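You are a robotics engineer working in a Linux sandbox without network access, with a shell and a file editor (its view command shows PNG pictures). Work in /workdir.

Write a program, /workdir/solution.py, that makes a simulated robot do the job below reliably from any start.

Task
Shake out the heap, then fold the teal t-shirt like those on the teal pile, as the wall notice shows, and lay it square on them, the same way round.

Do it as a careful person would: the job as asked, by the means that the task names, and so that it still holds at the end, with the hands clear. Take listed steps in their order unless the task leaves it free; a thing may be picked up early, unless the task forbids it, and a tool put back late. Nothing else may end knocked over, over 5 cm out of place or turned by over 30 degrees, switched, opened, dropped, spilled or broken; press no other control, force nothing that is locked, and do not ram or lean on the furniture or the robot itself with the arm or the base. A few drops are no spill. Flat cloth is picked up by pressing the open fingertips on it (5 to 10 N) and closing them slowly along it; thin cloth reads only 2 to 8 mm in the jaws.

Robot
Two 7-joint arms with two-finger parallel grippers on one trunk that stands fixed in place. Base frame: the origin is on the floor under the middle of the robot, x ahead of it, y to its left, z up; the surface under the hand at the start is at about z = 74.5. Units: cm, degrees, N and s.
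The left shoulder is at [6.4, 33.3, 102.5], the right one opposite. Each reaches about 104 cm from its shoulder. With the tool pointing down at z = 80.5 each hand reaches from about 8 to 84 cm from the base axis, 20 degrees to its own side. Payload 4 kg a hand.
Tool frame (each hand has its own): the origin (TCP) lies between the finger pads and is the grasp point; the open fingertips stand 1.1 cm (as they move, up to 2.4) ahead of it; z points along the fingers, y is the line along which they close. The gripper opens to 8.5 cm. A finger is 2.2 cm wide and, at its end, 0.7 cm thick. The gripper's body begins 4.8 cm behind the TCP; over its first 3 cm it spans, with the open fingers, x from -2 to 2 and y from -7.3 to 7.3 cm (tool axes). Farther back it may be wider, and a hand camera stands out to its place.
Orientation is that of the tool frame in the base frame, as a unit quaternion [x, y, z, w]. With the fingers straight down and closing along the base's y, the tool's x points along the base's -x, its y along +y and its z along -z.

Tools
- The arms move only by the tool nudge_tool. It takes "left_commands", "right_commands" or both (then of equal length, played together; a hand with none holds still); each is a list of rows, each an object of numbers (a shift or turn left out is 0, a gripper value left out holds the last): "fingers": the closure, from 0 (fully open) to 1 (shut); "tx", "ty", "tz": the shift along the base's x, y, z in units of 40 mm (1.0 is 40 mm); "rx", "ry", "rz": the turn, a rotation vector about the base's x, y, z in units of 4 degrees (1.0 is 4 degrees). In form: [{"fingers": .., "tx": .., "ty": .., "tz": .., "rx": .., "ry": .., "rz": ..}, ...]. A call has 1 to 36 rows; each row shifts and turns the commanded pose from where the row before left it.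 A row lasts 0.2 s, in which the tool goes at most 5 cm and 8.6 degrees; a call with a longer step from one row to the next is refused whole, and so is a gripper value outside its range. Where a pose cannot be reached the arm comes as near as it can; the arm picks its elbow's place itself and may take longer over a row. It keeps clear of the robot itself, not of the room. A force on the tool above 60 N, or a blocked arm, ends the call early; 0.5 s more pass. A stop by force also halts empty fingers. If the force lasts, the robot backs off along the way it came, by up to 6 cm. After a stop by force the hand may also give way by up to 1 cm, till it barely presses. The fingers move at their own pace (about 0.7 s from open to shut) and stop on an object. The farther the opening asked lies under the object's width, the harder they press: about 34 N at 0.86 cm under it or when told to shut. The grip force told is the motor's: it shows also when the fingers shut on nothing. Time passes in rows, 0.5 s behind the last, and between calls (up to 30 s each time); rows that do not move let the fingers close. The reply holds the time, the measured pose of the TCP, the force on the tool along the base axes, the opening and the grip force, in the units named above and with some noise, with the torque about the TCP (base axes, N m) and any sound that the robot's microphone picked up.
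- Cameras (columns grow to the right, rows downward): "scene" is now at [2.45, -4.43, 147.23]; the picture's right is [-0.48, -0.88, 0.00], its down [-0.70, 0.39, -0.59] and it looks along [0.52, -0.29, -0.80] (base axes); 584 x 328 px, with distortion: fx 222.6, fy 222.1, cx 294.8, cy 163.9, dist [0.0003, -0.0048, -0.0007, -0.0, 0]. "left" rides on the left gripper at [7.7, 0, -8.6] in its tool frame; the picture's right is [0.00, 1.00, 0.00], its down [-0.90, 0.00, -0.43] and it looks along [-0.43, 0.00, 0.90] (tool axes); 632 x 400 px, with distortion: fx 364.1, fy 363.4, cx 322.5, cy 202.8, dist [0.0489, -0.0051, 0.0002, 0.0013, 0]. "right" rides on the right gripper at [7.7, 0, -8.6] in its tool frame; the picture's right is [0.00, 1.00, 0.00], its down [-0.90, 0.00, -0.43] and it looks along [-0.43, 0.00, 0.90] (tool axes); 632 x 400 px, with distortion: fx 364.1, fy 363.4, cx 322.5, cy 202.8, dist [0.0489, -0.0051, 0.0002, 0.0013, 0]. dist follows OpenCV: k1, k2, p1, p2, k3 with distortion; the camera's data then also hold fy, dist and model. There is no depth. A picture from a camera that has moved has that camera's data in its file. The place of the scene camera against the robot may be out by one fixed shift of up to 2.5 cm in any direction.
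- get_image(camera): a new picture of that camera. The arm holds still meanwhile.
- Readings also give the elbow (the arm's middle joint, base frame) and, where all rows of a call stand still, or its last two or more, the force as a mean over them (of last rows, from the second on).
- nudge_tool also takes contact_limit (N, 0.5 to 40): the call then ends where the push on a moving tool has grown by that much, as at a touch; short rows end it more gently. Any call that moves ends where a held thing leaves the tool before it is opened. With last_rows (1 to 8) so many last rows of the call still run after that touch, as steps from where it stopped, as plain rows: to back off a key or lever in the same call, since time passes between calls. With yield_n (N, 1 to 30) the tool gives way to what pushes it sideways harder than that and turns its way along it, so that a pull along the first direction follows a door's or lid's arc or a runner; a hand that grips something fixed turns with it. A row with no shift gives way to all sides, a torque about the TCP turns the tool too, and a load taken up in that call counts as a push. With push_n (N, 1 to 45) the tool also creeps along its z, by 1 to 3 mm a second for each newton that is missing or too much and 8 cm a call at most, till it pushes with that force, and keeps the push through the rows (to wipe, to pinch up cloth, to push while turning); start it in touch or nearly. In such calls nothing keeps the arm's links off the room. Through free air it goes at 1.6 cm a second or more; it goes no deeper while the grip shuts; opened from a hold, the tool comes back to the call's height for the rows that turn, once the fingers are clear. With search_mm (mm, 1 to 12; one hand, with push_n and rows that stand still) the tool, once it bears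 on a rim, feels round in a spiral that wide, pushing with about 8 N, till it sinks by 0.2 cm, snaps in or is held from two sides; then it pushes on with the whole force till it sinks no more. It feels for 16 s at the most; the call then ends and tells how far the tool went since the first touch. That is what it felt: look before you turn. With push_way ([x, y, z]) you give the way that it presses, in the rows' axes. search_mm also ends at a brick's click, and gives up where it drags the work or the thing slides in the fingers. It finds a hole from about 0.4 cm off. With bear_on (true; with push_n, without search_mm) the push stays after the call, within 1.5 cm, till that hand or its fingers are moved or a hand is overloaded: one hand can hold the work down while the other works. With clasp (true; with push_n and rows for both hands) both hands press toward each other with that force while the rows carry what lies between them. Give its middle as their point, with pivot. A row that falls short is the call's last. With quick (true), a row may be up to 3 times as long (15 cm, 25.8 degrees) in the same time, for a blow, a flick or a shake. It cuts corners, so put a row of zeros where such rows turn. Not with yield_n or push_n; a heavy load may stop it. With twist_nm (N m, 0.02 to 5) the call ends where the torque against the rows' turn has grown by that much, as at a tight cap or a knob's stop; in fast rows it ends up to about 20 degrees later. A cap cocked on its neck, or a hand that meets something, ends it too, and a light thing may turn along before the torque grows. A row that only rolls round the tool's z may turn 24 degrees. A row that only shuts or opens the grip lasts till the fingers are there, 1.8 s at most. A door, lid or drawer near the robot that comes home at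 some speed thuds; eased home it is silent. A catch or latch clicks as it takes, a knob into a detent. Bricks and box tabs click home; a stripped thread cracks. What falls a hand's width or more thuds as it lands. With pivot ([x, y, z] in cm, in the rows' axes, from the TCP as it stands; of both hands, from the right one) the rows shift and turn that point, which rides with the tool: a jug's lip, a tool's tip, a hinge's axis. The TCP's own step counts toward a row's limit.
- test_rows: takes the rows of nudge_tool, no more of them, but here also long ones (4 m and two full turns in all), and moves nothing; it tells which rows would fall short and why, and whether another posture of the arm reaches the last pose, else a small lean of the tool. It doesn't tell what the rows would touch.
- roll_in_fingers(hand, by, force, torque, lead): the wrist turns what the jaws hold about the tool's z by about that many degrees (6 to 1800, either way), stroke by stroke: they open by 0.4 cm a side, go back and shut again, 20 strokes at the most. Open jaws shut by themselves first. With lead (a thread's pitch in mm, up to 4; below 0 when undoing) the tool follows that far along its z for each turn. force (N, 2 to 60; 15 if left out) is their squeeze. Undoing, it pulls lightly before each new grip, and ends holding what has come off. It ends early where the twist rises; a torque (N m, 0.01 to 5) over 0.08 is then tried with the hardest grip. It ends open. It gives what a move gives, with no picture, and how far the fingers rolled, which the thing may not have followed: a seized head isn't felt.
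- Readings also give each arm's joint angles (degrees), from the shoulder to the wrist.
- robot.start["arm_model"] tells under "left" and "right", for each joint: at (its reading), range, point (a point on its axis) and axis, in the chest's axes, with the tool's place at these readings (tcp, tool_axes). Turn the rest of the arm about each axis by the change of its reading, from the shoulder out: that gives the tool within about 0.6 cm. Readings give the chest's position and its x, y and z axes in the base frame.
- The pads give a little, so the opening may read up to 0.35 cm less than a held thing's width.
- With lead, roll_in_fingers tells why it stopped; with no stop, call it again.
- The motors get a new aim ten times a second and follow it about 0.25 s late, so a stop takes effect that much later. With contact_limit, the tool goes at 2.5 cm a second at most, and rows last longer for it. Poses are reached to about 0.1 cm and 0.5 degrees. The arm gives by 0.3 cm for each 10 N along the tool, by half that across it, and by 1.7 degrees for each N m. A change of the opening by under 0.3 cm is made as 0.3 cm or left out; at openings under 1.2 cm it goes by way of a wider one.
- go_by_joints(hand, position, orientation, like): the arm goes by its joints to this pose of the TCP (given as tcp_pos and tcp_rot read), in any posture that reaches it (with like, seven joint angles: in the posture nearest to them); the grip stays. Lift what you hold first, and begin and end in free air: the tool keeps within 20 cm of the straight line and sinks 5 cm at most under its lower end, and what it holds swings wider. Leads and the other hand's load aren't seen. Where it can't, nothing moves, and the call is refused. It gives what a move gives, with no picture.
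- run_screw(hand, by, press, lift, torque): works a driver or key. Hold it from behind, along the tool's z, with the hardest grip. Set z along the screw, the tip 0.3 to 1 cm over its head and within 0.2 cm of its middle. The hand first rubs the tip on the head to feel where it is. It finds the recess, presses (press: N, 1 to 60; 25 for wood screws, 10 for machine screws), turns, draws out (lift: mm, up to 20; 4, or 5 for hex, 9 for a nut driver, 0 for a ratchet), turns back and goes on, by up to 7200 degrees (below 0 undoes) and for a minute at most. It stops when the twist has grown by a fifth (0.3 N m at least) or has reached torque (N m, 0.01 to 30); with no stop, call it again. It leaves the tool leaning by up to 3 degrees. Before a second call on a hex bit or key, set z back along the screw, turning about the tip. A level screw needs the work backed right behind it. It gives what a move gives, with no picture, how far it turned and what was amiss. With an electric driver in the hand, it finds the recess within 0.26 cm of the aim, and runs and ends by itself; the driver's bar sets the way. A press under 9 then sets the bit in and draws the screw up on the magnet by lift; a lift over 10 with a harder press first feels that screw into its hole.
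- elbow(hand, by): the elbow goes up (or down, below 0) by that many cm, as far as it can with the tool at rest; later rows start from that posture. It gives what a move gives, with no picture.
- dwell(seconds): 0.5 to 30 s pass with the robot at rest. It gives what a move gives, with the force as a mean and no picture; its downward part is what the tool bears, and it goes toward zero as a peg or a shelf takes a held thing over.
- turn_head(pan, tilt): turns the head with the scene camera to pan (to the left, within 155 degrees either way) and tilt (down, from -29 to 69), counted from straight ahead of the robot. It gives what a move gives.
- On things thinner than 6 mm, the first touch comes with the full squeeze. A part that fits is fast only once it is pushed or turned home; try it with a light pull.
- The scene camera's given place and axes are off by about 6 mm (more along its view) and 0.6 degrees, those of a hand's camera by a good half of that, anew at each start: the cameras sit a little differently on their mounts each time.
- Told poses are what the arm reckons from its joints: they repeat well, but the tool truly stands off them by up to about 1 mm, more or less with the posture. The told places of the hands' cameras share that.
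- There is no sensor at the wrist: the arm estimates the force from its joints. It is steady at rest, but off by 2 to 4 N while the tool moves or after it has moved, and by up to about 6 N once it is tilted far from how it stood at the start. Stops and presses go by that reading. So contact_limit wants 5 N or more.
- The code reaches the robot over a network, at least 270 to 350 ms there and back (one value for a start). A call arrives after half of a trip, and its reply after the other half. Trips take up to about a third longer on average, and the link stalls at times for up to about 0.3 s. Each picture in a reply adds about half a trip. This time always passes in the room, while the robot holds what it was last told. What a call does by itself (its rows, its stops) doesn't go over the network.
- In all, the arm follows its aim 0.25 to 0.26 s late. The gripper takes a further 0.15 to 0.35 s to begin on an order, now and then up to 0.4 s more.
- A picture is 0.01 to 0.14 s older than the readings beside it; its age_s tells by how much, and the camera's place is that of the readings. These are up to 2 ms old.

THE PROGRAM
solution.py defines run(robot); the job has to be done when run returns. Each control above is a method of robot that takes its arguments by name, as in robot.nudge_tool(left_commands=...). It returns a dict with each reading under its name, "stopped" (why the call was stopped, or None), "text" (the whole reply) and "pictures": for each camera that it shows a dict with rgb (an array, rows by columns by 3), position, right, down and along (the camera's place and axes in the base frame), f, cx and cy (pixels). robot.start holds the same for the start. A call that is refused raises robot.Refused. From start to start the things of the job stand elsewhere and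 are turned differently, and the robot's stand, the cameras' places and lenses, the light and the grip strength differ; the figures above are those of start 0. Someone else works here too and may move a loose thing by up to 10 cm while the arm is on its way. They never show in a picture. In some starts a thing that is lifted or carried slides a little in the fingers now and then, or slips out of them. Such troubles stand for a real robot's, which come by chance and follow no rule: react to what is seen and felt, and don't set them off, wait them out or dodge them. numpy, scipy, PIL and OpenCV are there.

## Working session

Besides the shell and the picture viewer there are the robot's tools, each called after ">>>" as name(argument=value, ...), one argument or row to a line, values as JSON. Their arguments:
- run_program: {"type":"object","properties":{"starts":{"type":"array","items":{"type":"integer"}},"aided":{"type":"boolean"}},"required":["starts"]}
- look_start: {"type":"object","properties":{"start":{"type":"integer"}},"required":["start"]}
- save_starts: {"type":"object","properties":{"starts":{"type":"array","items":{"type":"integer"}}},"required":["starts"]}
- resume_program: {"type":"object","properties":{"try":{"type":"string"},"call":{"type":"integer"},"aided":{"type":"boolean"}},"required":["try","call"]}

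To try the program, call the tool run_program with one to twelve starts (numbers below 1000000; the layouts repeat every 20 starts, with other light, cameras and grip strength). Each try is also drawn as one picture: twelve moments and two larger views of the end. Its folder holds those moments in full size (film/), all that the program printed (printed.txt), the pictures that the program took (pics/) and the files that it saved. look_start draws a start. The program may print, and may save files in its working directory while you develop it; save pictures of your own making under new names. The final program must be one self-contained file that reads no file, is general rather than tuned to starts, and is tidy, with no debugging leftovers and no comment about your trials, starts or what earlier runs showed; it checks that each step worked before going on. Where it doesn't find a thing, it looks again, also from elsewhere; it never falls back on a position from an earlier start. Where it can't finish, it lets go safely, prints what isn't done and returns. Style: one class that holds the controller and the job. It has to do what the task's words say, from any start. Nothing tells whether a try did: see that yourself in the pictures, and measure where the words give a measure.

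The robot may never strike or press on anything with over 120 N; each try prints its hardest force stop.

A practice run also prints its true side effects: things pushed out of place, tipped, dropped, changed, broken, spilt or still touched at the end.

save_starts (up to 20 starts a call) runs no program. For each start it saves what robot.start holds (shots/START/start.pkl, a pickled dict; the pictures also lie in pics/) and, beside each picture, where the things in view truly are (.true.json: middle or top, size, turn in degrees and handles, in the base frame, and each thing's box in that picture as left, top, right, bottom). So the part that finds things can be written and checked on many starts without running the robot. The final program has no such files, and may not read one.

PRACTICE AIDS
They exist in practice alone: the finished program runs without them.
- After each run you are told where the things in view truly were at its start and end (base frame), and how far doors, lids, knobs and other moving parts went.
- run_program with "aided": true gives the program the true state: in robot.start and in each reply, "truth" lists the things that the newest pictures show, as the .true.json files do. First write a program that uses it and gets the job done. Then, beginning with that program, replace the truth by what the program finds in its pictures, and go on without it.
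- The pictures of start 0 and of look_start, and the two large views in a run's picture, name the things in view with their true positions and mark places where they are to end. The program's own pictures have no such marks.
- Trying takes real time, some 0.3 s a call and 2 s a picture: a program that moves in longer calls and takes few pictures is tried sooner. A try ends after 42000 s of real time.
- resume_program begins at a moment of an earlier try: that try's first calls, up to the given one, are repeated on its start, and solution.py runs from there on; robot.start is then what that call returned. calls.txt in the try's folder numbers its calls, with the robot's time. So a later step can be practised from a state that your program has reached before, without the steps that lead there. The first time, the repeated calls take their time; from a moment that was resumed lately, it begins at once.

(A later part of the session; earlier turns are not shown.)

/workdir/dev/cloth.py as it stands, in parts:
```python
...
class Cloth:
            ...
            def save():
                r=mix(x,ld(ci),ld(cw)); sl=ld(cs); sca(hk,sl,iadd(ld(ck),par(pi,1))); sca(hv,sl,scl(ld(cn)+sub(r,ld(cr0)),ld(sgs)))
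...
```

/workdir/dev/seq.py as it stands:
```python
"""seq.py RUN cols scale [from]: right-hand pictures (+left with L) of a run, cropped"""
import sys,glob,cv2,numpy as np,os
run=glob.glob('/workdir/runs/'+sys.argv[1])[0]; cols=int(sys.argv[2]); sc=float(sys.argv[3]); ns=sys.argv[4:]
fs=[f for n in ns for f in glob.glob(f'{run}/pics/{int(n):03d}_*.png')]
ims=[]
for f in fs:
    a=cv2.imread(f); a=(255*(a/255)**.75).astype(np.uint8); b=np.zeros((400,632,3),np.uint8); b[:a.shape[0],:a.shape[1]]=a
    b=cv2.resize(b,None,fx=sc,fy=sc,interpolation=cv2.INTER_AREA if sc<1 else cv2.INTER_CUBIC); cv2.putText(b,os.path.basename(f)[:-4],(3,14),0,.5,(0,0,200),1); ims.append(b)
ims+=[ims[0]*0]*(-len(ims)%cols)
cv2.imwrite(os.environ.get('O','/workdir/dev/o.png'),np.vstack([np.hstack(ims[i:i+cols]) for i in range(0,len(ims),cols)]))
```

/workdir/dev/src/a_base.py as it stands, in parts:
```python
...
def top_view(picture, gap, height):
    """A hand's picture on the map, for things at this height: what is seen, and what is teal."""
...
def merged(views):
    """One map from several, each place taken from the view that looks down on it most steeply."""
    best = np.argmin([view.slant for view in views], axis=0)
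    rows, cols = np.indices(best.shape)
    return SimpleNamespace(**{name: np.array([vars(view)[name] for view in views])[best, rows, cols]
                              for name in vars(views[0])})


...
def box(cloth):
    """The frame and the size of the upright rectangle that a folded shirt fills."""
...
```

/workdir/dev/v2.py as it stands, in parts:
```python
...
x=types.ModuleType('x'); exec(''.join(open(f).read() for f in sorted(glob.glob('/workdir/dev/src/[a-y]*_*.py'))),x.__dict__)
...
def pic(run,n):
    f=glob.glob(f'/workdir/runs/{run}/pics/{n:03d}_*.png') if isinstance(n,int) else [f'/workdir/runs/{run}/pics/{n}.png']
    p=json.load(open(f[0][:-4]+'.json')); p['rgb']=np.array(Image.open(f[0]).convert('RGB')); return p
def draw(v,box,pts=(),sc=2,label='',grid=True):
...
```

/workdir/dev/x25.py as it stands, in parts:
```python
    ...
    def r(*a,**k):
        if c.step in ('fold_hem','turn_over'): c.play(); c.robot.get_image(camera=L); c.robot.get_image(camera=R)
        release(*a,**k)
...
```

View /workdir/dev/o.png

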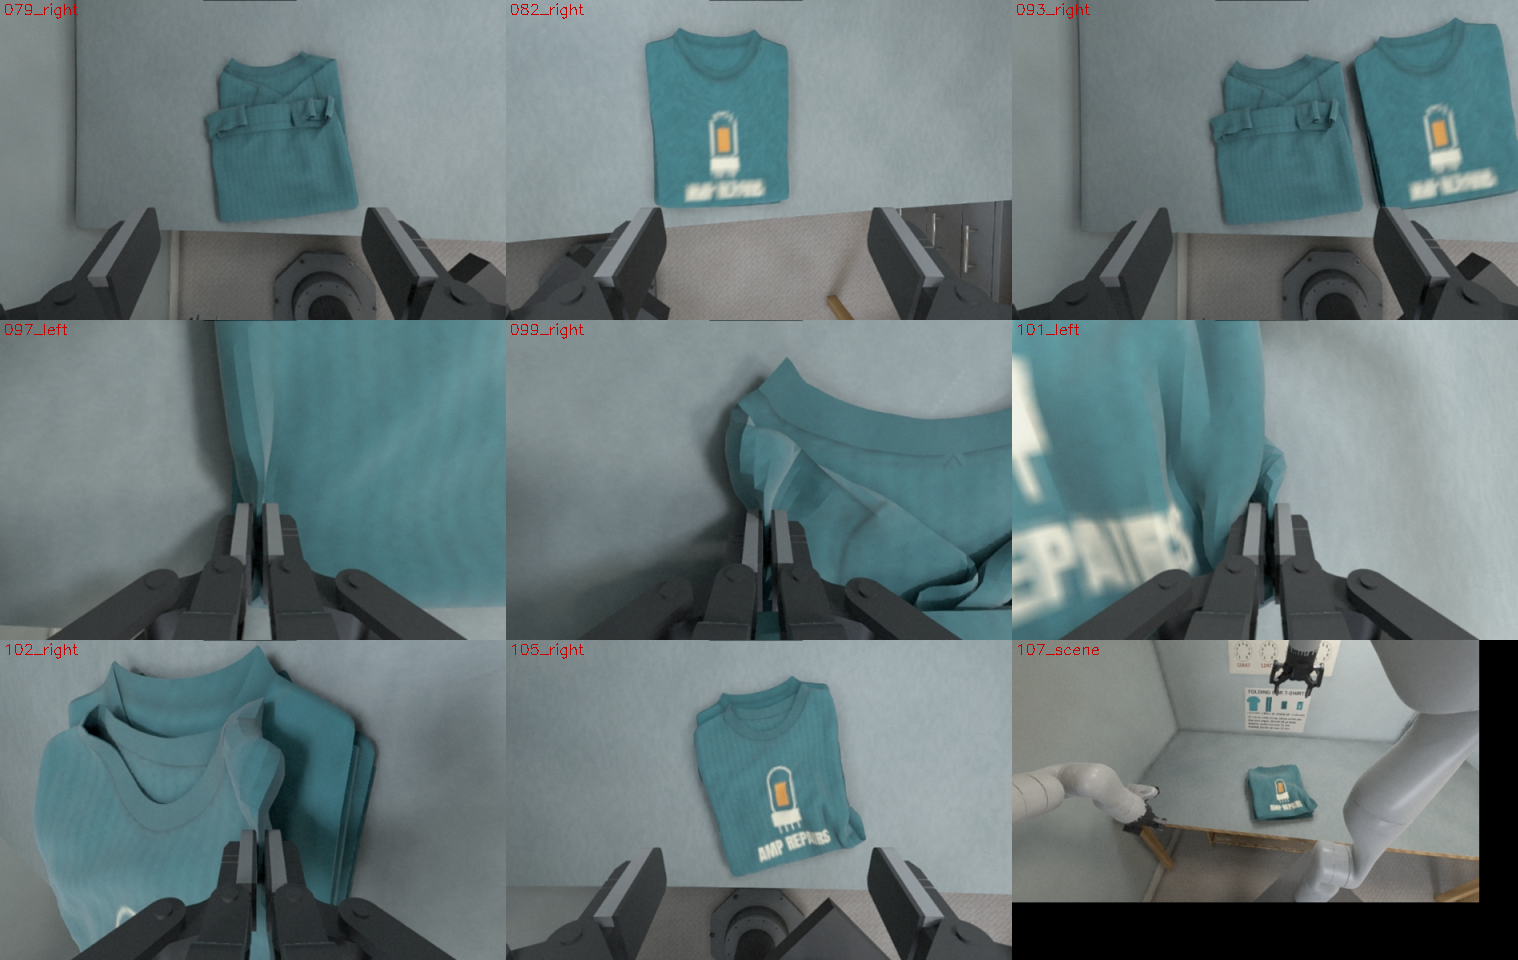

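```bash
cd /workdir/dev; python3 - <<'E'
import cv2,numpy as np
def L(r,n,box,sc):
    a=cv2.imread(f'/workdir/runs/{r}/pics/{n}.png'); a=a[box[1]:box[3],box[0]:box[2]].astype(np.float32)
    a=cv2.resize(a,None,fx=sc,fy=sc,interpolation=cv2.INTER_CUBIC); a=(a-40)*1.9
    return a.clip(0,255).astype(np.uint8)
a=L('026_start3','105_right',(215,30,470,310),3); b=L('026_start3','101_left',(0,0,420,400),2.1)
cv2.imwrite('o.png',np.hstack([a,b]))
E
ls ../runs/026_start0/pics ../runs/026_start1/pics | grep png | tr '\n' ' '
```

```text
000_left.png 000_right.png 000_scene.png 004_right.png 009_right.png 013_right.png 023_scene.png 024_left.png 032_right.png 041_right.png 043_right.png 052_right.png 054_right.png 060_right.png 062_right.png 066_left.png 067_right.png 070_left.png 071_right.png 074_right.png 079_right.png 082_right.png 089_right.png 093_right.png 095_right.png 100_left.png 101_right.png 103_left.png 104_right.png 107_right.png 108_scene.png 000_left.png 000_right.png 000_scene.png 004_right.png 009_right.png 013_right.png 023_scene.png 024_left.png 032_right.png 041_right.png 043_right.png 052_right.png 054_right.png 060_right.png 062_right.png 067_left.png 068_right.png 071_left.png 072_right.png 075_right.png 080_right.png 083_right.png 090_right.png 094_right.png 096_right.png 101_left.png 102_right.png 104_left.png 105_right.png 
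```

View /workdir/dev/o.png

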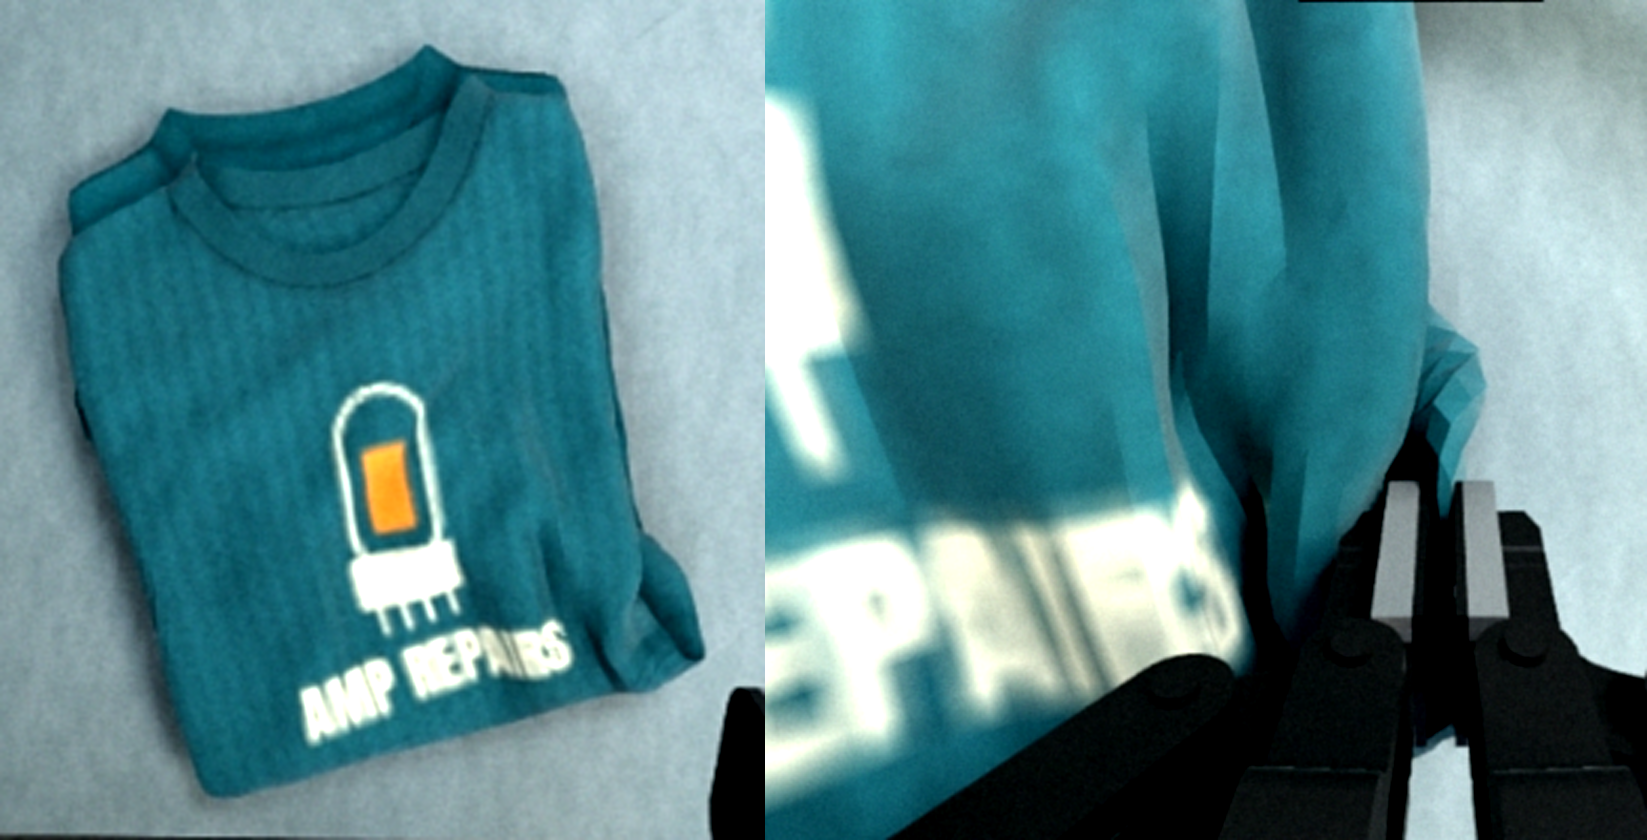

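```bash
cd /workdir/dev; python3 - <<'E'
from v2 import *
ims=[]
for run,ns in (('026_start0',((52,54),(60,62),(74,))),('026_start1',((52,54),(60,62),(75,))),('026_start3',((53,55),(61,63),(74,)))):
    for n in ns:
        v=x.merged([x.top_view(pic(run,k),8.5,.8) for k in n])
        v.rgb=((v.rgb-35)*1.7).clip(0,255)
        ims.append(draw(v,(-34,26,44,120) if n is ns[0] else (-32,10,44,120),sc=2,label=run[-1]+str(n)))
rows=[np.hstack(ims[i:i+3]) for i in (0,3,6)]
Image.fromarray(np.hstack([rows[0],rows[1][:,480:]])).save('o.png')
print([r.shape for r in rows])
E
```

```text
[(608, 1152, 3), (608, 1152, 3), (608, 1152, 3)]
```

View /workdir/dev/o.png

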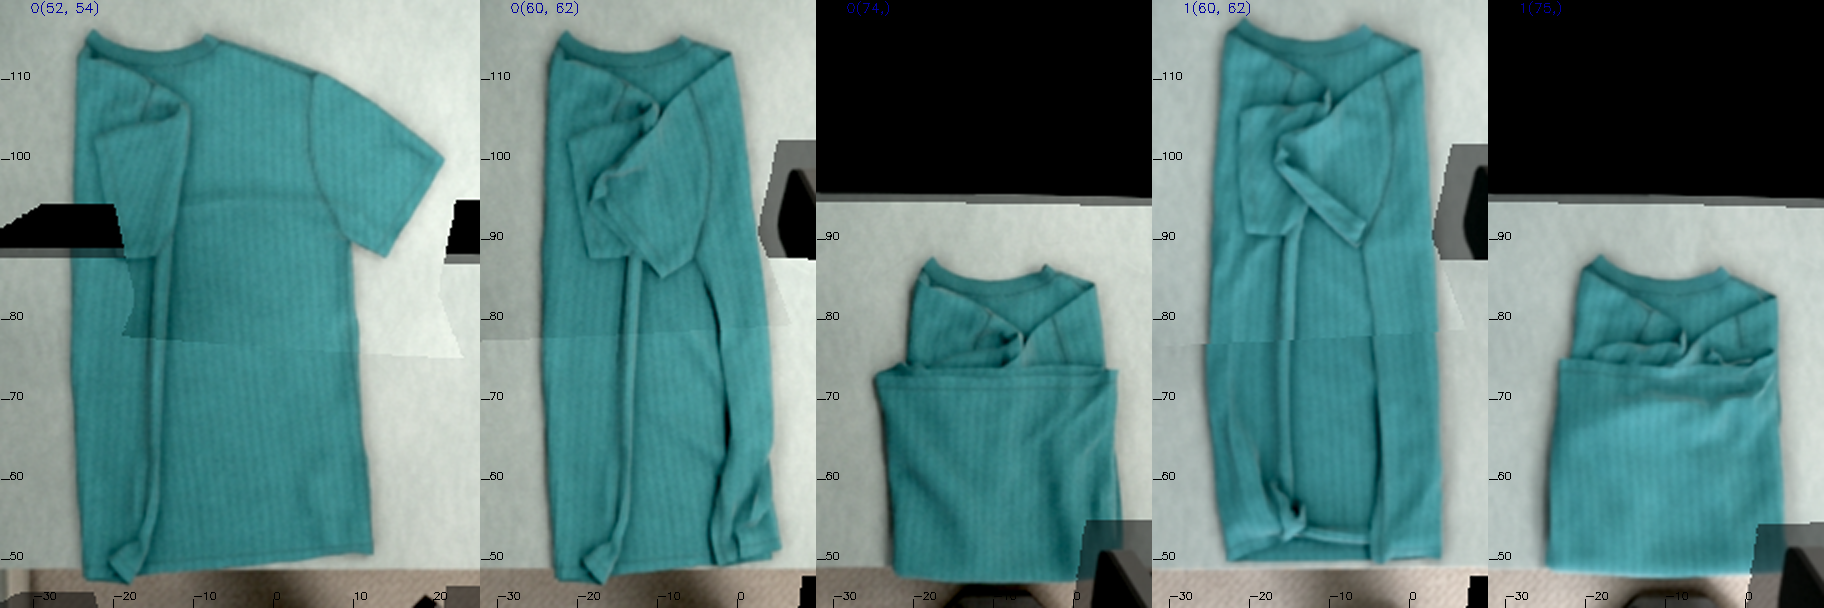

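```bash
cd /workdir/dev; cat x24.py | cut -c1-220; grep -E "pinch<|turn_over|bear" ../runs/024_start0/log.txt | cut -c1-230; echo; grep -E "turn_over|bear|#7[0-9] pic" ../runs/026_start0/log.txt ../runs/026_start1/log.txt | cut -c19-240; ls ../runs/024_start0/pics | grep png | tr '\n' ' '; sed -n 1,218p cloth.py | cut -c1-200 | head -120
```

```text
def job(c):
    c.poses[L][5]=85
    cloth=patch(c.view(R,1.),(-9,69),300); frame,size=box(cloth)
    c.slide_package(frame,size,np.array([-24,70.]))
    cloth,frame,size=c.find_package(np.array([-24,70.]))
    home=c.find_pile(np.array([62,77.]))
    goal=lambda gap:np.r_[place(frame,[(size[0]+WIDTH)/2+gap,(LENGTH-size[1])/2]),frame[2]]
    c.push_pile(goal(8)); c.find_pile(goal(8)[:2]); c.robot.get_image(camera='scene')
    c.push_pile(goal(2)); c.find_pile(goal(2)[:2]); c.robot.get_image(camera='scene')
    go=c.go
    def spy(paths,**k):
        if k.get('step')==4:
            c.view(L); c.view(R); go({h:p[:3] for h,p in paths.items()},**k); c.play(); c.robot.get_image(camera='scene')
            go({h:p[3:] for h,p in paths.items()},**k); c.play(); c.robot.get_image(camera='scene')
        else: go(paths,**k)
    c.go=spy
    c.turn_over(cloth,frame,size); c.find_package(c.pile[:2]); c.robot.get_image(camera='scene')
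def run(robot): dev(robot,job)
#19[225.6|412] pinch<turn_over(18) L[-39.8  58.    0.5] F[1 0 7] g5.56 q31,66,5,53,-30,44,38 R[-36.5  83.1   0.7] F[-2  0  7] g5.56 q18,79,26,26,10,67,-68
#20[227.8|525] pinch<turn_over(6) L[-39.6  58.    1.7] F[0 2 2] g0.40 R[-36.   83.2   1.7] F[-4 -1  1] g0.53
#23[232.1|749] turn_over(7) L[-24.6  55.9  23.6] F[2 1 0] g0.40 R[-21.4  81.   23.7] F[-3  0  0] g0.53
#25[236.5|954] turn_over(14) L[18.  51.5  6.6] F[0 1 1] g0.40 q84,62,16,53,-21,34,-17 R[20.2 76.7  6.4] F[0 1 1] g0.53 q-50,40,10,93,-26,54,27

/log.txt:== turn_over
/log.txt:#69[217.1|3879] look<turn_over(8) R[-18.6  63.5  50.9] F[0 0 1] g8.47
/log.txt:#70 pic right
/log.txt:#72[224.4|3918] pinch<turn_over(14) L[-31.9  55.1   0.5] F[0 1 7] g5.04 q26,61,-20,68,7,30,9 R[-22.7  82.6   0.5] F[-2 -1  8] g5.04 q2,61,-4,65,37,50,-74
/log.txt:#73[227.8|4016] pinch<turn_over(6) L[-31.7  54.9   1.7] F[-1  1  0] g0.29 R[-22.2  82.6   1.9] F[-2 -1  0] g0.32
/log.txt:#74 pic left shirt [[-7.2, 75.4, 1.0], [-36.1, 73.2, 0.2], [-20.1, 78.2, 1.5], [-20.4, 73.2, 1.6]] neck [-13.6  86.8   0.2] open 0.33 top 6.7 pile [16.  64.8 -1. ] [16.4 65.5 -4. ]
/log.txt:#75 pic right shirt [[-7.2, 75.4, 1.0], [-36.1, 73.2, 0.2], [-20.1, 78.2, 1.4], [-20.4, 73.2, 1.6]] neck [-13.6  86.8   0.2] open 0.33 top 6.7 pile [16.  64.8 -1. ] [16.4 65.5 -4. ]
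/log.txt:#76[233.5|4196] turn_over(17) L[25.7 49.8 11. ] F[0 1 0] g0.29 q83,66,-4,36,11,46,-41 R[27.1 77.9 10.9] F[0 1 0] g0.32 q-92,55,-39,75,-2,70,17
/log.txt:#77 pic left shirt [[8.6, 75.8, 4.7], [13.6, 63.6, 5.8], [21.4, 74.9, 4.3], [20.6, 70.1, 4.7]] neck [21.  82.5  4.1] open 0.25 top 12.9 pile [16.  64.8 -1. ] [16.4 65.5 -4. ]
/log.txt:#78 pic right shirt [[8.6, 75.8, 4.7], [13.6, 63.6, 5.8], [21.4, 74.9, 4.3], [20.6, 70.1, 4.7]] neck [21.  82.5  4.1] open 0.25 top 12.8 pile [16.  64.8 -1. ] [16.4 65.5 -4. ]
/log.txt:#46[143.5|3024] bear<pinch(1) L[-21.1  50.3  -0.2] F[ 1 -1  4] g4.03
/log.txt:== turn_over
/log.txt:#70[213.2|3695] look<turn_over(7) R[-23.7  62.4  51. ] F[ 0  2 -1] g8.53
/log.txt:#71 pic right
/log.txt:#72[217.5|3724] pinch<turn_over(14) L[-38.8  54.2   0.6] F[ 2 -1  5] g5.08 q20,62,-21,66,4,33,16 R[-33.8  81.4   0.6] F[0 1 5] g5.05 q4,76,-28,34,56,73,-74
/log.txt:#73[218.6|3752] bear<pinch(1) L[-38.9  54.2   0.5] F[ 2 -1 12] g5.15 R[-34.2  81.5   0.4] F[-2  1  9] g5.12
/log.txt:#74[220.7|3815] pinch<turn_over(6) L[-38.5  53.9   1. ] F[1 1 5] g0.40 R[-33.1  81.4   0.8] F[0 0 1] g0.31
/log.txt:#75 pic left shirt [[-18.4, 76.4, 1.3], [-29.8, 70.6, 1.8], [-30.8, 77.7, 1.2], [-29.3, 73.4, 2.6]] neck [-24.2  85.8   0.2] open 0.3 top 4.4 pile [ 7.2 64.8 -1. ] [ 7.7 65.3 -3. ]
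/log.txt:#76 pic right
/log.txt:#77[226.9|4040] turn_over(18) L[19.4 49.8  6.2] F[1 0 2] g0.40 q79,62,-3,53,8,32,-38 R[20.2 77.3  6.4] F[-1  0  2] g0.28 q-98,68,-65,85,27,61,-7
/log.txt:#78 pic left shirt [[2.3, 73.4, 5.2], [5.4, 59.3, 4.9], [-0.5, 69.4, 4.0], [1.6, 64.4, 5.0]] neck [10.3 82.   4.1] open 0.28 top 8.8 pile [ 7.2 64.8 -1. ] [ 7.7 65.3 -3. ]
/log.txt:#79 pic right
085_right.png 086_right.png 092_right.png 095_right.png 100_right.png 101_scene.png 104_right.png 105_scene.png 108_left.png 109_right.png 111_scene.png 113_scene.png 116_right.png 117_scene.png """My own rough two-layer t-shirt simulator (table frame, z from the table top)."""
import numpy as np, scipy.sparse as sp, cv2
from scipy.spatial import Delaunay, cKDTree
from jit import *
F=np.float32; I=np.int32
HALF=dict(hem=(22.5,0),pit=(22.5,44),cuff=(29.5,38.5),tip=(35.5,48.5),sh=(22,61.5),neck=(8.5,65.5))
def seg(a,b,h):
    n=max(1,round(np.hypot(*np.subtract(b,a))/h)); return list(np.linspace(a,b,n+1)[:-1])
def mesh(h,H=HALF):
    P=[];T=[];side=[];ids={}
    for f in (0,1):
        drop=(1.8,8.0)[f]; a=np.linspace(0,np.pi/2,200); arc=np.c_[H['neck'][0]*np.cos(a),H['neck'][1]-drop*np.sin(a)]
        s=np.r_[0,np.cumsum(np.hypot(*np.diff(arc,axis=0).T))]; t=np.linspace(0,s[-1],round(s[-1]/h)+1); arc=np.c_[np.interp(t,s,arc[:,0]),np.interp(t,s,arc[:,1])]; arc[-1,0]=0
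        O=[];S=[]
        for a,b,sewn in (((0,0),H['hem'],0),(H['hem'],H['pit'],1),(H['pit'],H['cuff'],1),(H['cuff'],H['tip'],0),(H['tip'],H['sh'],1),(H['sh'],H['neck'],1)):
            q=seg(a,b,h); O+=q; S+=[sewn or (k==0 and a!=(0,0)) for k in range(len(q))]
        O+=list(arc); S+=[1]+[0]*(len(arc)-1); O=np.array(O); O=np.r_[O,O[-2:0:-1]*[-1,1]]; S=S+S[-2:0:-1]
        gx,gy=np.meshgrid(np.arange(-40,40)*h,np.arange(0,90)*h*.866); gx=gx+(np.arange(90)%2)[:,None]*h/2
        G=np.c_[gx.ravel(),gy.ravel()]+f*np.array([.5*h,.29*h])+np.random.default_rng(f).normal(0,.04*h,(gx.size,2)); c=O.astype(F)
        G=np.array([g for g in G if abs(g[0])<40 and g[1]<70 and cv2.pointPolygonTest(c,(float(g[0]),float(g[1])),True)>.55*h])
        Q=np.r_[O,G]
        for it in range(4):
            t=Delaunay(Q).simplices; t=t[[cv2.pointPolygonTest(c,tuple(map(float,m)),True)>.05 for m in Q[t].mean(1)]]
            if it<3:
                acc=np.zeros_like(Q); np.add.at(acc,t.ravel(),np.repeat(Q[t].mean(1),3,0)); n=np.bincount(t.ravel(),minlength=len(Q)); Q[len(O):]=(acc/np.maximum(n,1)[:,None])[len(O):]
        m=[]
        for k,q in enumerate(Q):
            key=tuple(q.round(3)) if k<len(O) and S[k] else (f,k)+(0,)
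            if key not in ids: ids[key]=len(P); P.append([*q,0 if len(key)==2 else 2*f-1])
            m.append(ids[key])
        t=np.array(m)[t]; T.append(t if f else t[:,::-1]); side+=[f]*len(t)
    return np.array(P),np.vstack(T),np.array(side)
def batches(C,dummy,rng):
    todo=list(rng.permutation(len(C))); out=[]
    while todo:
        used=set(); b=[]; k=0
        while len(b)<16 and k<min(len(todo),200):
            if used.isdisjoint(C[todo[k]]): used.update(C[todo[k]]); b.append(todo.pop(k))
            else: k+=1
        out+=b+[-1]*(16-len(b))
    return np.array(out)
class Cloth:
    def __init__(s,h=1.9,Lb=1.3,mu_t=.5,mu_c=.4,th=.2,dt=6e-4,drag=1.0,H=HALF):
        rng=np.random.default_rng(0); s.h=h; s.dt=dt; s.th=th; s.H=H
        s.M,s.T,s.side=mesh(h,H); M,T=s.M,s.T; s.n=n=len(M); s.N=N=(n+4+15)//16*16
        s.x,s.xp,s.v,s.f,s.nrm=(np.zeros((3,N),F) for _ in range(5)); s.w=np.zeros(N,F); s.w[:n]=1
        s.x[:,n:]=np.array([[0],[80],[400]])+np.arange(N-n)*3
        em={}
        for k,t in enumerate(T):
            for a in range(3): em.setdefault(tuple(sorted((t[a],t[(a+1)%3]))),[]).append((t[(a+2)%3],s.side[k]))
        s.opp=np.array([[o[0][0],o[-1][0] if len(o)>1 else -1] for o in em.values()]); s.heal=None
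        s.E=E=np.array(list(em)); Hg=np.array([[*e,o[0][0],o[1][0]] for e,o in em.items() if len(o)==2 and o[0][1]==o[1][1]])
        A=sp.coo_matrix((np.ones(2*len(E)),(E.ravel(),E[:,::-1].ravel())),(n,n)).tocsr(); s.avg=(sp.diags(1/np.asarray(A.sum(1)).ravel())@A).astype(F)
        P=M[:,:2]; L=np.linalg.norm(P[E[:,0]]-P[E[:,1]],axis=1); s.L=L
        cr=lambda a,b:a[:,0]*b[:,1]-a[:,1]*b[:,0]
        area=np.abs(cr(P[T[:,1]]-P[T[:,0]],P[T[:,2]]-P[T[:,0]])).sum()/2/n
        e=P[Hg[:,1]]-P[Hg[:,0]]; le=np.linalg.norm(e,axis=1); W=np.zeros((len(Hg),4)); hs=0
        for k in (2,3):
            d=P[Hg[:,k]]-P[Hg[:,0]]; hk=np.abs(cr(e,d))/le; t=(d*e).sum(1)/le**2; W[:,k]=1/hk; W[:,0]-=(1-t)/hk; W[:,1]-=t/hk; hs=hs+hk
        Kb=981*Lb**3/area*le/(hs/2)
        o=batches(E,n,rng); ei=np.where(o[:,None]<0,[n,n+1],E[o]).T.astype(I).copy(); eL=np.where(o<0,3,L[o]).astype(F); s.ne=len(o)
        o=batches(Hg,n,rng); hi=np.where(o[:,None]<0,n+np.arange(4),Hg[o]).T.astype(I).copy(); hW=np.where(o[:,None]<0,0,W[o]).T.astype(F).copy(); hK=Kb[o].astype(F); s.nh=len(o)
        x,xp,v,f,w=s.x,s.xp,s.v,s.f,s.w; s.p=p=np.zeros(16,F); s.pi=pi=np.zeros(4,I); s.set_pile(66,76,0)
        def integrate():
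            X=ld(x); U=ld(v); Nn=ld(s.nrm); Fo=ld(f); Wv=ld(w); vn=dot(U,Nn); k=vn*(vabs(vn)*(.03*drag)+1.0*drag); st(xp,X)
            a=[Fo[j]-Nn[j]*k-U[j]*(.5*drag) for j in range(3)]; a[2]=a[2]-981
            st(x,[X[j]+(U[j]+a[j]*Wv*dt)*dt for j in range(3)])
        def stretch():
            a,b=ld(ei); A,B=gat(x,a),gat(x,b); wa,wb=gat(w,a),gat(w,b); d=sub(B,A); l=sqrt(dot(d,d)+1e-8); C=l-ld(eL)
            C=sel(C<0,C*.02,C*.7)/(l*(wa+wb+1e-6)); sca(x,a,add(A,scl(d,C*wa))); sca(x,b,sub(B,scl(d,C*wb)))
        def bend():
            ii=ld(hi); Wk=ld(hW); C=None; X0=gat(x,ii[0])
            for k in (1,2,3): t=scl(sub(gat(x,ii[k]),X0),Wk[k]); C=t if C is None else add(C,t)
            C=scl(C,ld(hK)*(vmin(dot(C,C),4)*.2+1))
            for k in range(4): sca(f,ii[k],sub(gat(f,ii[k]),scl(C,Wk[k])))
        def world():
            X=ld(x); Xp=ld(xp); Wv=ld(w)
            def push(X,dist,nv,mu):
                pen=vmax(th/2-dist,0)*Wv; X=add(X,scl(nv,pen)); d=sub(X,Xp); t=sub(d,scl(nv,dot(d,nv)))
                return sub(X,scl(t,vmin(pen*mu*rsqrt(dot(t,t)+1e-16),1)))
            c,sn=par(p,4),par(p,5); a=X[0]-par(p,2); b=X[1]-par(p,3); lx=a*c+b*sn; ly=b*c-a*sn
            dx=lx-clamp(lx,-13.1,13.1); dy=ly-clamp(ly,-17.4,17.4); q=[dx*c-dy*sn,dx*sn+dy*c,vmax(X[2]-2.7,0)+1e-5]; l=sqrt(dot(q,q))
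            X=push(X,l-1.2,scl(q,1/l),mu_c*1.2)
            q=[X[0]*0,vmin(X[1]-49.4,0),X[2]-clamp(X[2],-2.5,-1)+1e-6]; l=sqrt(dot(q,q)); X=push(X,l-1,scl(q,1/l),mu_t)
            X=[vmax(X[0],-68),vmin(X[1],121.5),vmax(X[2],-74.4)]; st(x,X); st(v,scl(sub(X,Xp),1/dt))
        s.kint,s.kstr,s.kbend,s.kworld=(Kernel(k) for k in (integrate,stretch,bend,world))
        s.lists=[]; CAP=600000; AC=80000; s.iota=np.arange(AC,dtype=I); s.perm=np.zeros(AC,I); HB=19
        s.Tt=T.T.astype(I).copy(); s.Et=E.T.astype(I).copy(); s.cand=cand=np.zeros((2,CAP+32),I); act=np.zeros((2,AC+32),I); s.act=act
        s.stamp=0; s.known=np.zeros(0,np.int64); s.ncross=0; s.fixes=0
        for kind in 'te':
            nb=len(T) if kind=='t' else len(E); na=n if kind=='t' else nb
            B=np.zeros((7,nb+32),F); B[:3,nb:]=1e5; Bi=np.zeros(nb+32,I); A=np.zeros((7,na),F); Ai=np.zeros(na,I); lo=np.zeros(na,I); hi_=np.zeros(na,I)
            ci=np.zeros((4,AC),I); cw=np.zeros((4,AC),F); cm=np.zeros((4,AC),F); cn=np.zeros((3,AC),F); cr0=np.zeros((3,AC),F); cth=np.zeros(AC,F); ck=np.zeros(AC,I); cs=np.zeros(AC,I)
            hk=np.zeros(1<<HB,I); hv=np.zeros((6,1<<HB),F)
            def broad():
                a=old(A); b=ld(B); d=sub(a[:3],b[:3]); u=sub(a[3:6],b[3:6]); u2=dot(u,u)+1e-6; r=a[6]+b[6]+u2*rsqrt(u2)*par(p,0)
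                emit(dot(d,d)<r*r,cand,[old(Ai),ld(Bi)])
            def geom(a,b):
                if kind=='t':
                    ii=[a]+gat(s.Tt,b); X=[gat(x,i) for i in ii]; e1=sub(X[2],X[1]); e2=sub(X[3],X[1]); q=sub(X[0],X[1])
                    a11,a12,a22,b1,b2=dot(e1,e1)+1e-6,dot(e1,e2),dot(e2,e2)+1e-6,dot(q,e1),dot(q,e2); det=1/(a11*a22-a12*a12+1e-7)
                    s_=(b1*a22-b2*a12)*det; t_=(b2*a11-b1*a12)*det; inner=(s_>0)&(t_>0)&(s_+t_<1)
                    s1=clamp(b1/a11,0,1); t2=clamp(b2/a22,0,1); t3=clamp((b2-b1+a11-a12)/(a11+a22-2*a12),0,1); s3=1-t3
                    d1=s1*(s1*a11-2*b1); d2=t2*(t2*a22-2*b2); d3=s3*(s3*a11+2*t3*a12-2*b1)+t3*(t3*a22-2*b2)
                    m=d1<d2; sb=m&s1; tb=andn(m,t2); m=d3<vmin(d1,d2); s_=sel(inner,s_,sel(m,s3,sb)); t_=sel(inner,t_,sel(m,t3,tb))
                    Wk=[const(1),s_+t_-1,-s_,-t_]; r=sub(q,add(scl(e1,s_),scl(e2,t_))); bad=ieq(a,ii[1])|ieq(a,ii[2])|ieq(a,ii[3])
                else:
                    ii=gat(s.Et,a)+gat(s.Et,b); X=[gat(x,i) for i in ii]; e1=sub(X[1],X[0]); e2=sub(X[3],X[2]); q=sub(X[0],X[2])
                    a11,a12,a22,b1,b2=dot(e1,e1)+1e-6,dot(e1,e2),dot(e2,e2)+1e-6,dot(q,e1),dot(q,e2)
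                    s_=clamp((a12*b2-b1*a22)/(a11*a22-a12*a12+1e-5),0,1); t_=clamp((a12*s_+b2)/a22,0,1); s_=clamp((a12*t_-b1)/a11,0,1)
                    inner=(s_>0)&(s_<1)&(t_>0)&(t_<1); Wk=[1-s_,s_,t_-1,-t_]; r=sub(add(q,scl(e1,s_)),scl(e2,t_))
                    bad=ieq(ii[0],ii[2])|ieq(ii[0],ii[3])|ieq(ii[1],ii[2])|ieq(ii[1],ii[3])
                return ii,Wk,r,inner,bad,s_,t_
            def mix(arr,ii,Wk):
                X0=gat(arr,ii[0]); r=None
                for k in (1,2,3): t=scl(sub(gat(arr,ii[k]),X0),Wk[k]); r=t if r is None else add(r,t)
                return r
            def narrow():
                a,b=ld(cand); ii,Wk,r,inner,bad,s_,t_=geom(a,b); l=sqrt(dot(r,r)+1e-12); u=mix(v,ii,Wk)
                ok=l+vmin(dot(u,r)/l,0)*par(p,0)*1.3<th+.06+sqrt(dot(u,u))*par(p,0)*.5
```

```bash
cd /workdir/dev; O=a.png python3 seq.py 024_start0 3 0.8 108 109 116; O=b.png python3 seq.py 026_start1 3 0.8 96 101 102 ; O=s.png python3 seq.py 026_start1 3 0.8 104 105;  python3 -c "
import cv2,numpy as np
s=cv2.imread('s.png'); f=cv2.imread('../runs/026_start1/film.png'); print(f.shape)
s[:,-506:]=cv2.resize(f[620:980,0:640],(506,320))
cv2.imwrite('o.png',np.vstack([cv2.imread('a.png'),cv2.imread('b.png'),s]))"
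```

```text
(1000, 1280, 3)
```

View /workdir/dev/o.png

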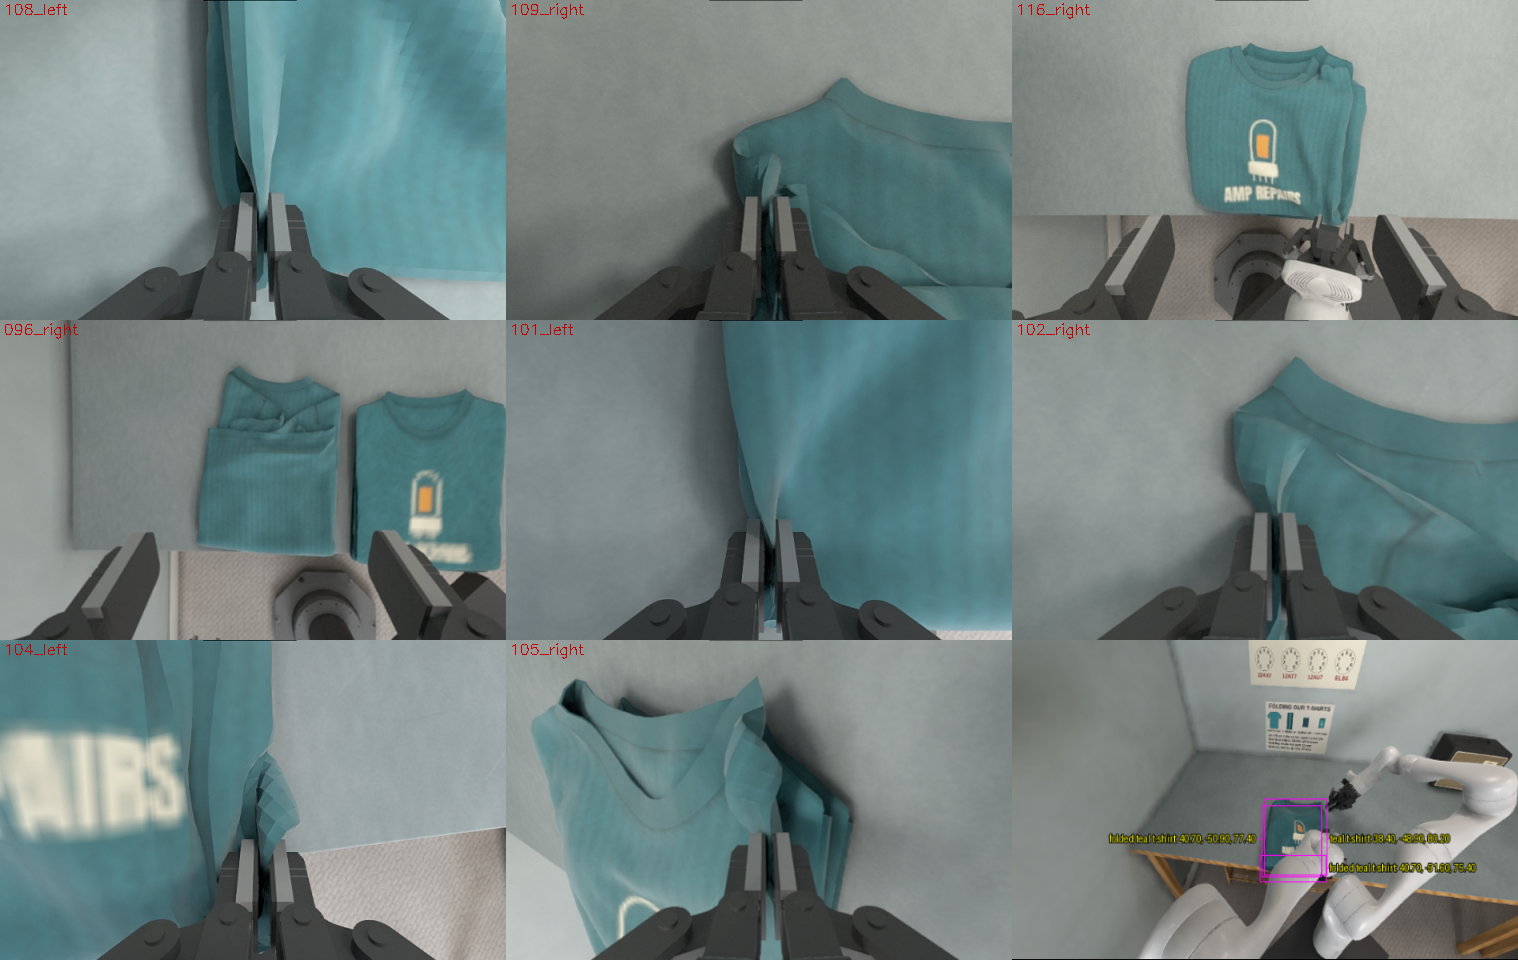

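```bash
cd /workdir/runs; grep -h '   ! ' 02[3-6]*/log.txt | cut -c1-260 | sort | uniq -c | sort -rn | head -12; tail -3 026_start1/calls.txt | cut -c1-300; grep -h "^#1[0-4].*pic\|^#3 pic\|^#9 pic" 026*/log.txt 025*/log.txt | cut -c1-150 | head -20
```

```text
      4    ! stopped in row 6 (right hand): the held thing left the tool; the commanded pose is now the measured one
      1    ! stopped in row 19 (right hand): the arm was blocked; the commanded pose is now the measured one
      1    ! left hand out of reach, approached as far as the arm can: row 5 (row 5: the arm would meet the other arm; short by 1.0 cm and 0.0 degrees)
78 227.3 s get_image
79 227.8 s get_image
80 230.7 s nudge_tool
#3 pic right shirt [[-12.4, 63.4, 0.4], [-15.1, 73.8, 0.2], [-0.7, 64.8, 1.2], [-19.2, 65.9, 0.1]] neck [-10.   83.7   0.5] open 0.12 top 14.4
#10 pic right
#3 pic right shirt [[-9.5, 83.8, 0.4], [-6.9, 73.3, 0.2], [-21.4, 82.4, 1.2], [-2.8, 81.3, 0.1]] neck [-11.9  63.5   0.5] open 0.12 top 14.4
#10 pic right
#3 pic right shirt [[-9.5, 83.8, 0.4], [-6.9, 73.3, 0.2], [-21.4, 82.4, 1.2], [-2.8, 81.3, 0.1]] neck [-11.9  63.5   0.5] open 0.12 top 14.4
#10 pic right
#3 pic right shirt [[-12.4, 63.4, 0.4], [-15.1, 73.8, 0.2], [-0.7, 64.8, 1.2], [-19.2, 65.9, 0.1]] neck [-10.   83.7   0.5] open 0.12 top 14.4
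#9 pic right
#12 pic right
#3 pic right shirt [[-12.4, 63.4, 0.4], [-15.1, 73.8, 0.2], [-0.7, 64.8, 1.2], [-19.2, 65.9, 0.1]] neck [-10.   83.7   0.5] open 0.12 top 14.4
#11 pic right
#3 pic right shirt [[-9.5, 83.8, 0.4], [-6.9, 73.3, 0.2], [-21.4, 82.4, 1.2], [-2.8, 81.3, 0.1]] neck [-11.9  63.5   0.5] open 0.12 top 14.4
#10 pic right
#3 pic right shirt [[-9.5, 83.8, 0.4], [-6.9, 73.3, 0.2], [-21.4, 82.4, 1.2], [-2.8, 81.3, 0.1]] neck [-11.9  63.5   0.5] open 0.12 top 14.4
#10 pic right
#3 pic right shirt [[-12.4, 63.4, 0.4], [-15.1, 73.8, 0.2], [-0.7, 64.8, 1.2], [-19.2, 65.9, 0.1]] neck [-10.   83.7   0.5] open 0.12 top 14.4
#9 pic right
#12 pic right
```

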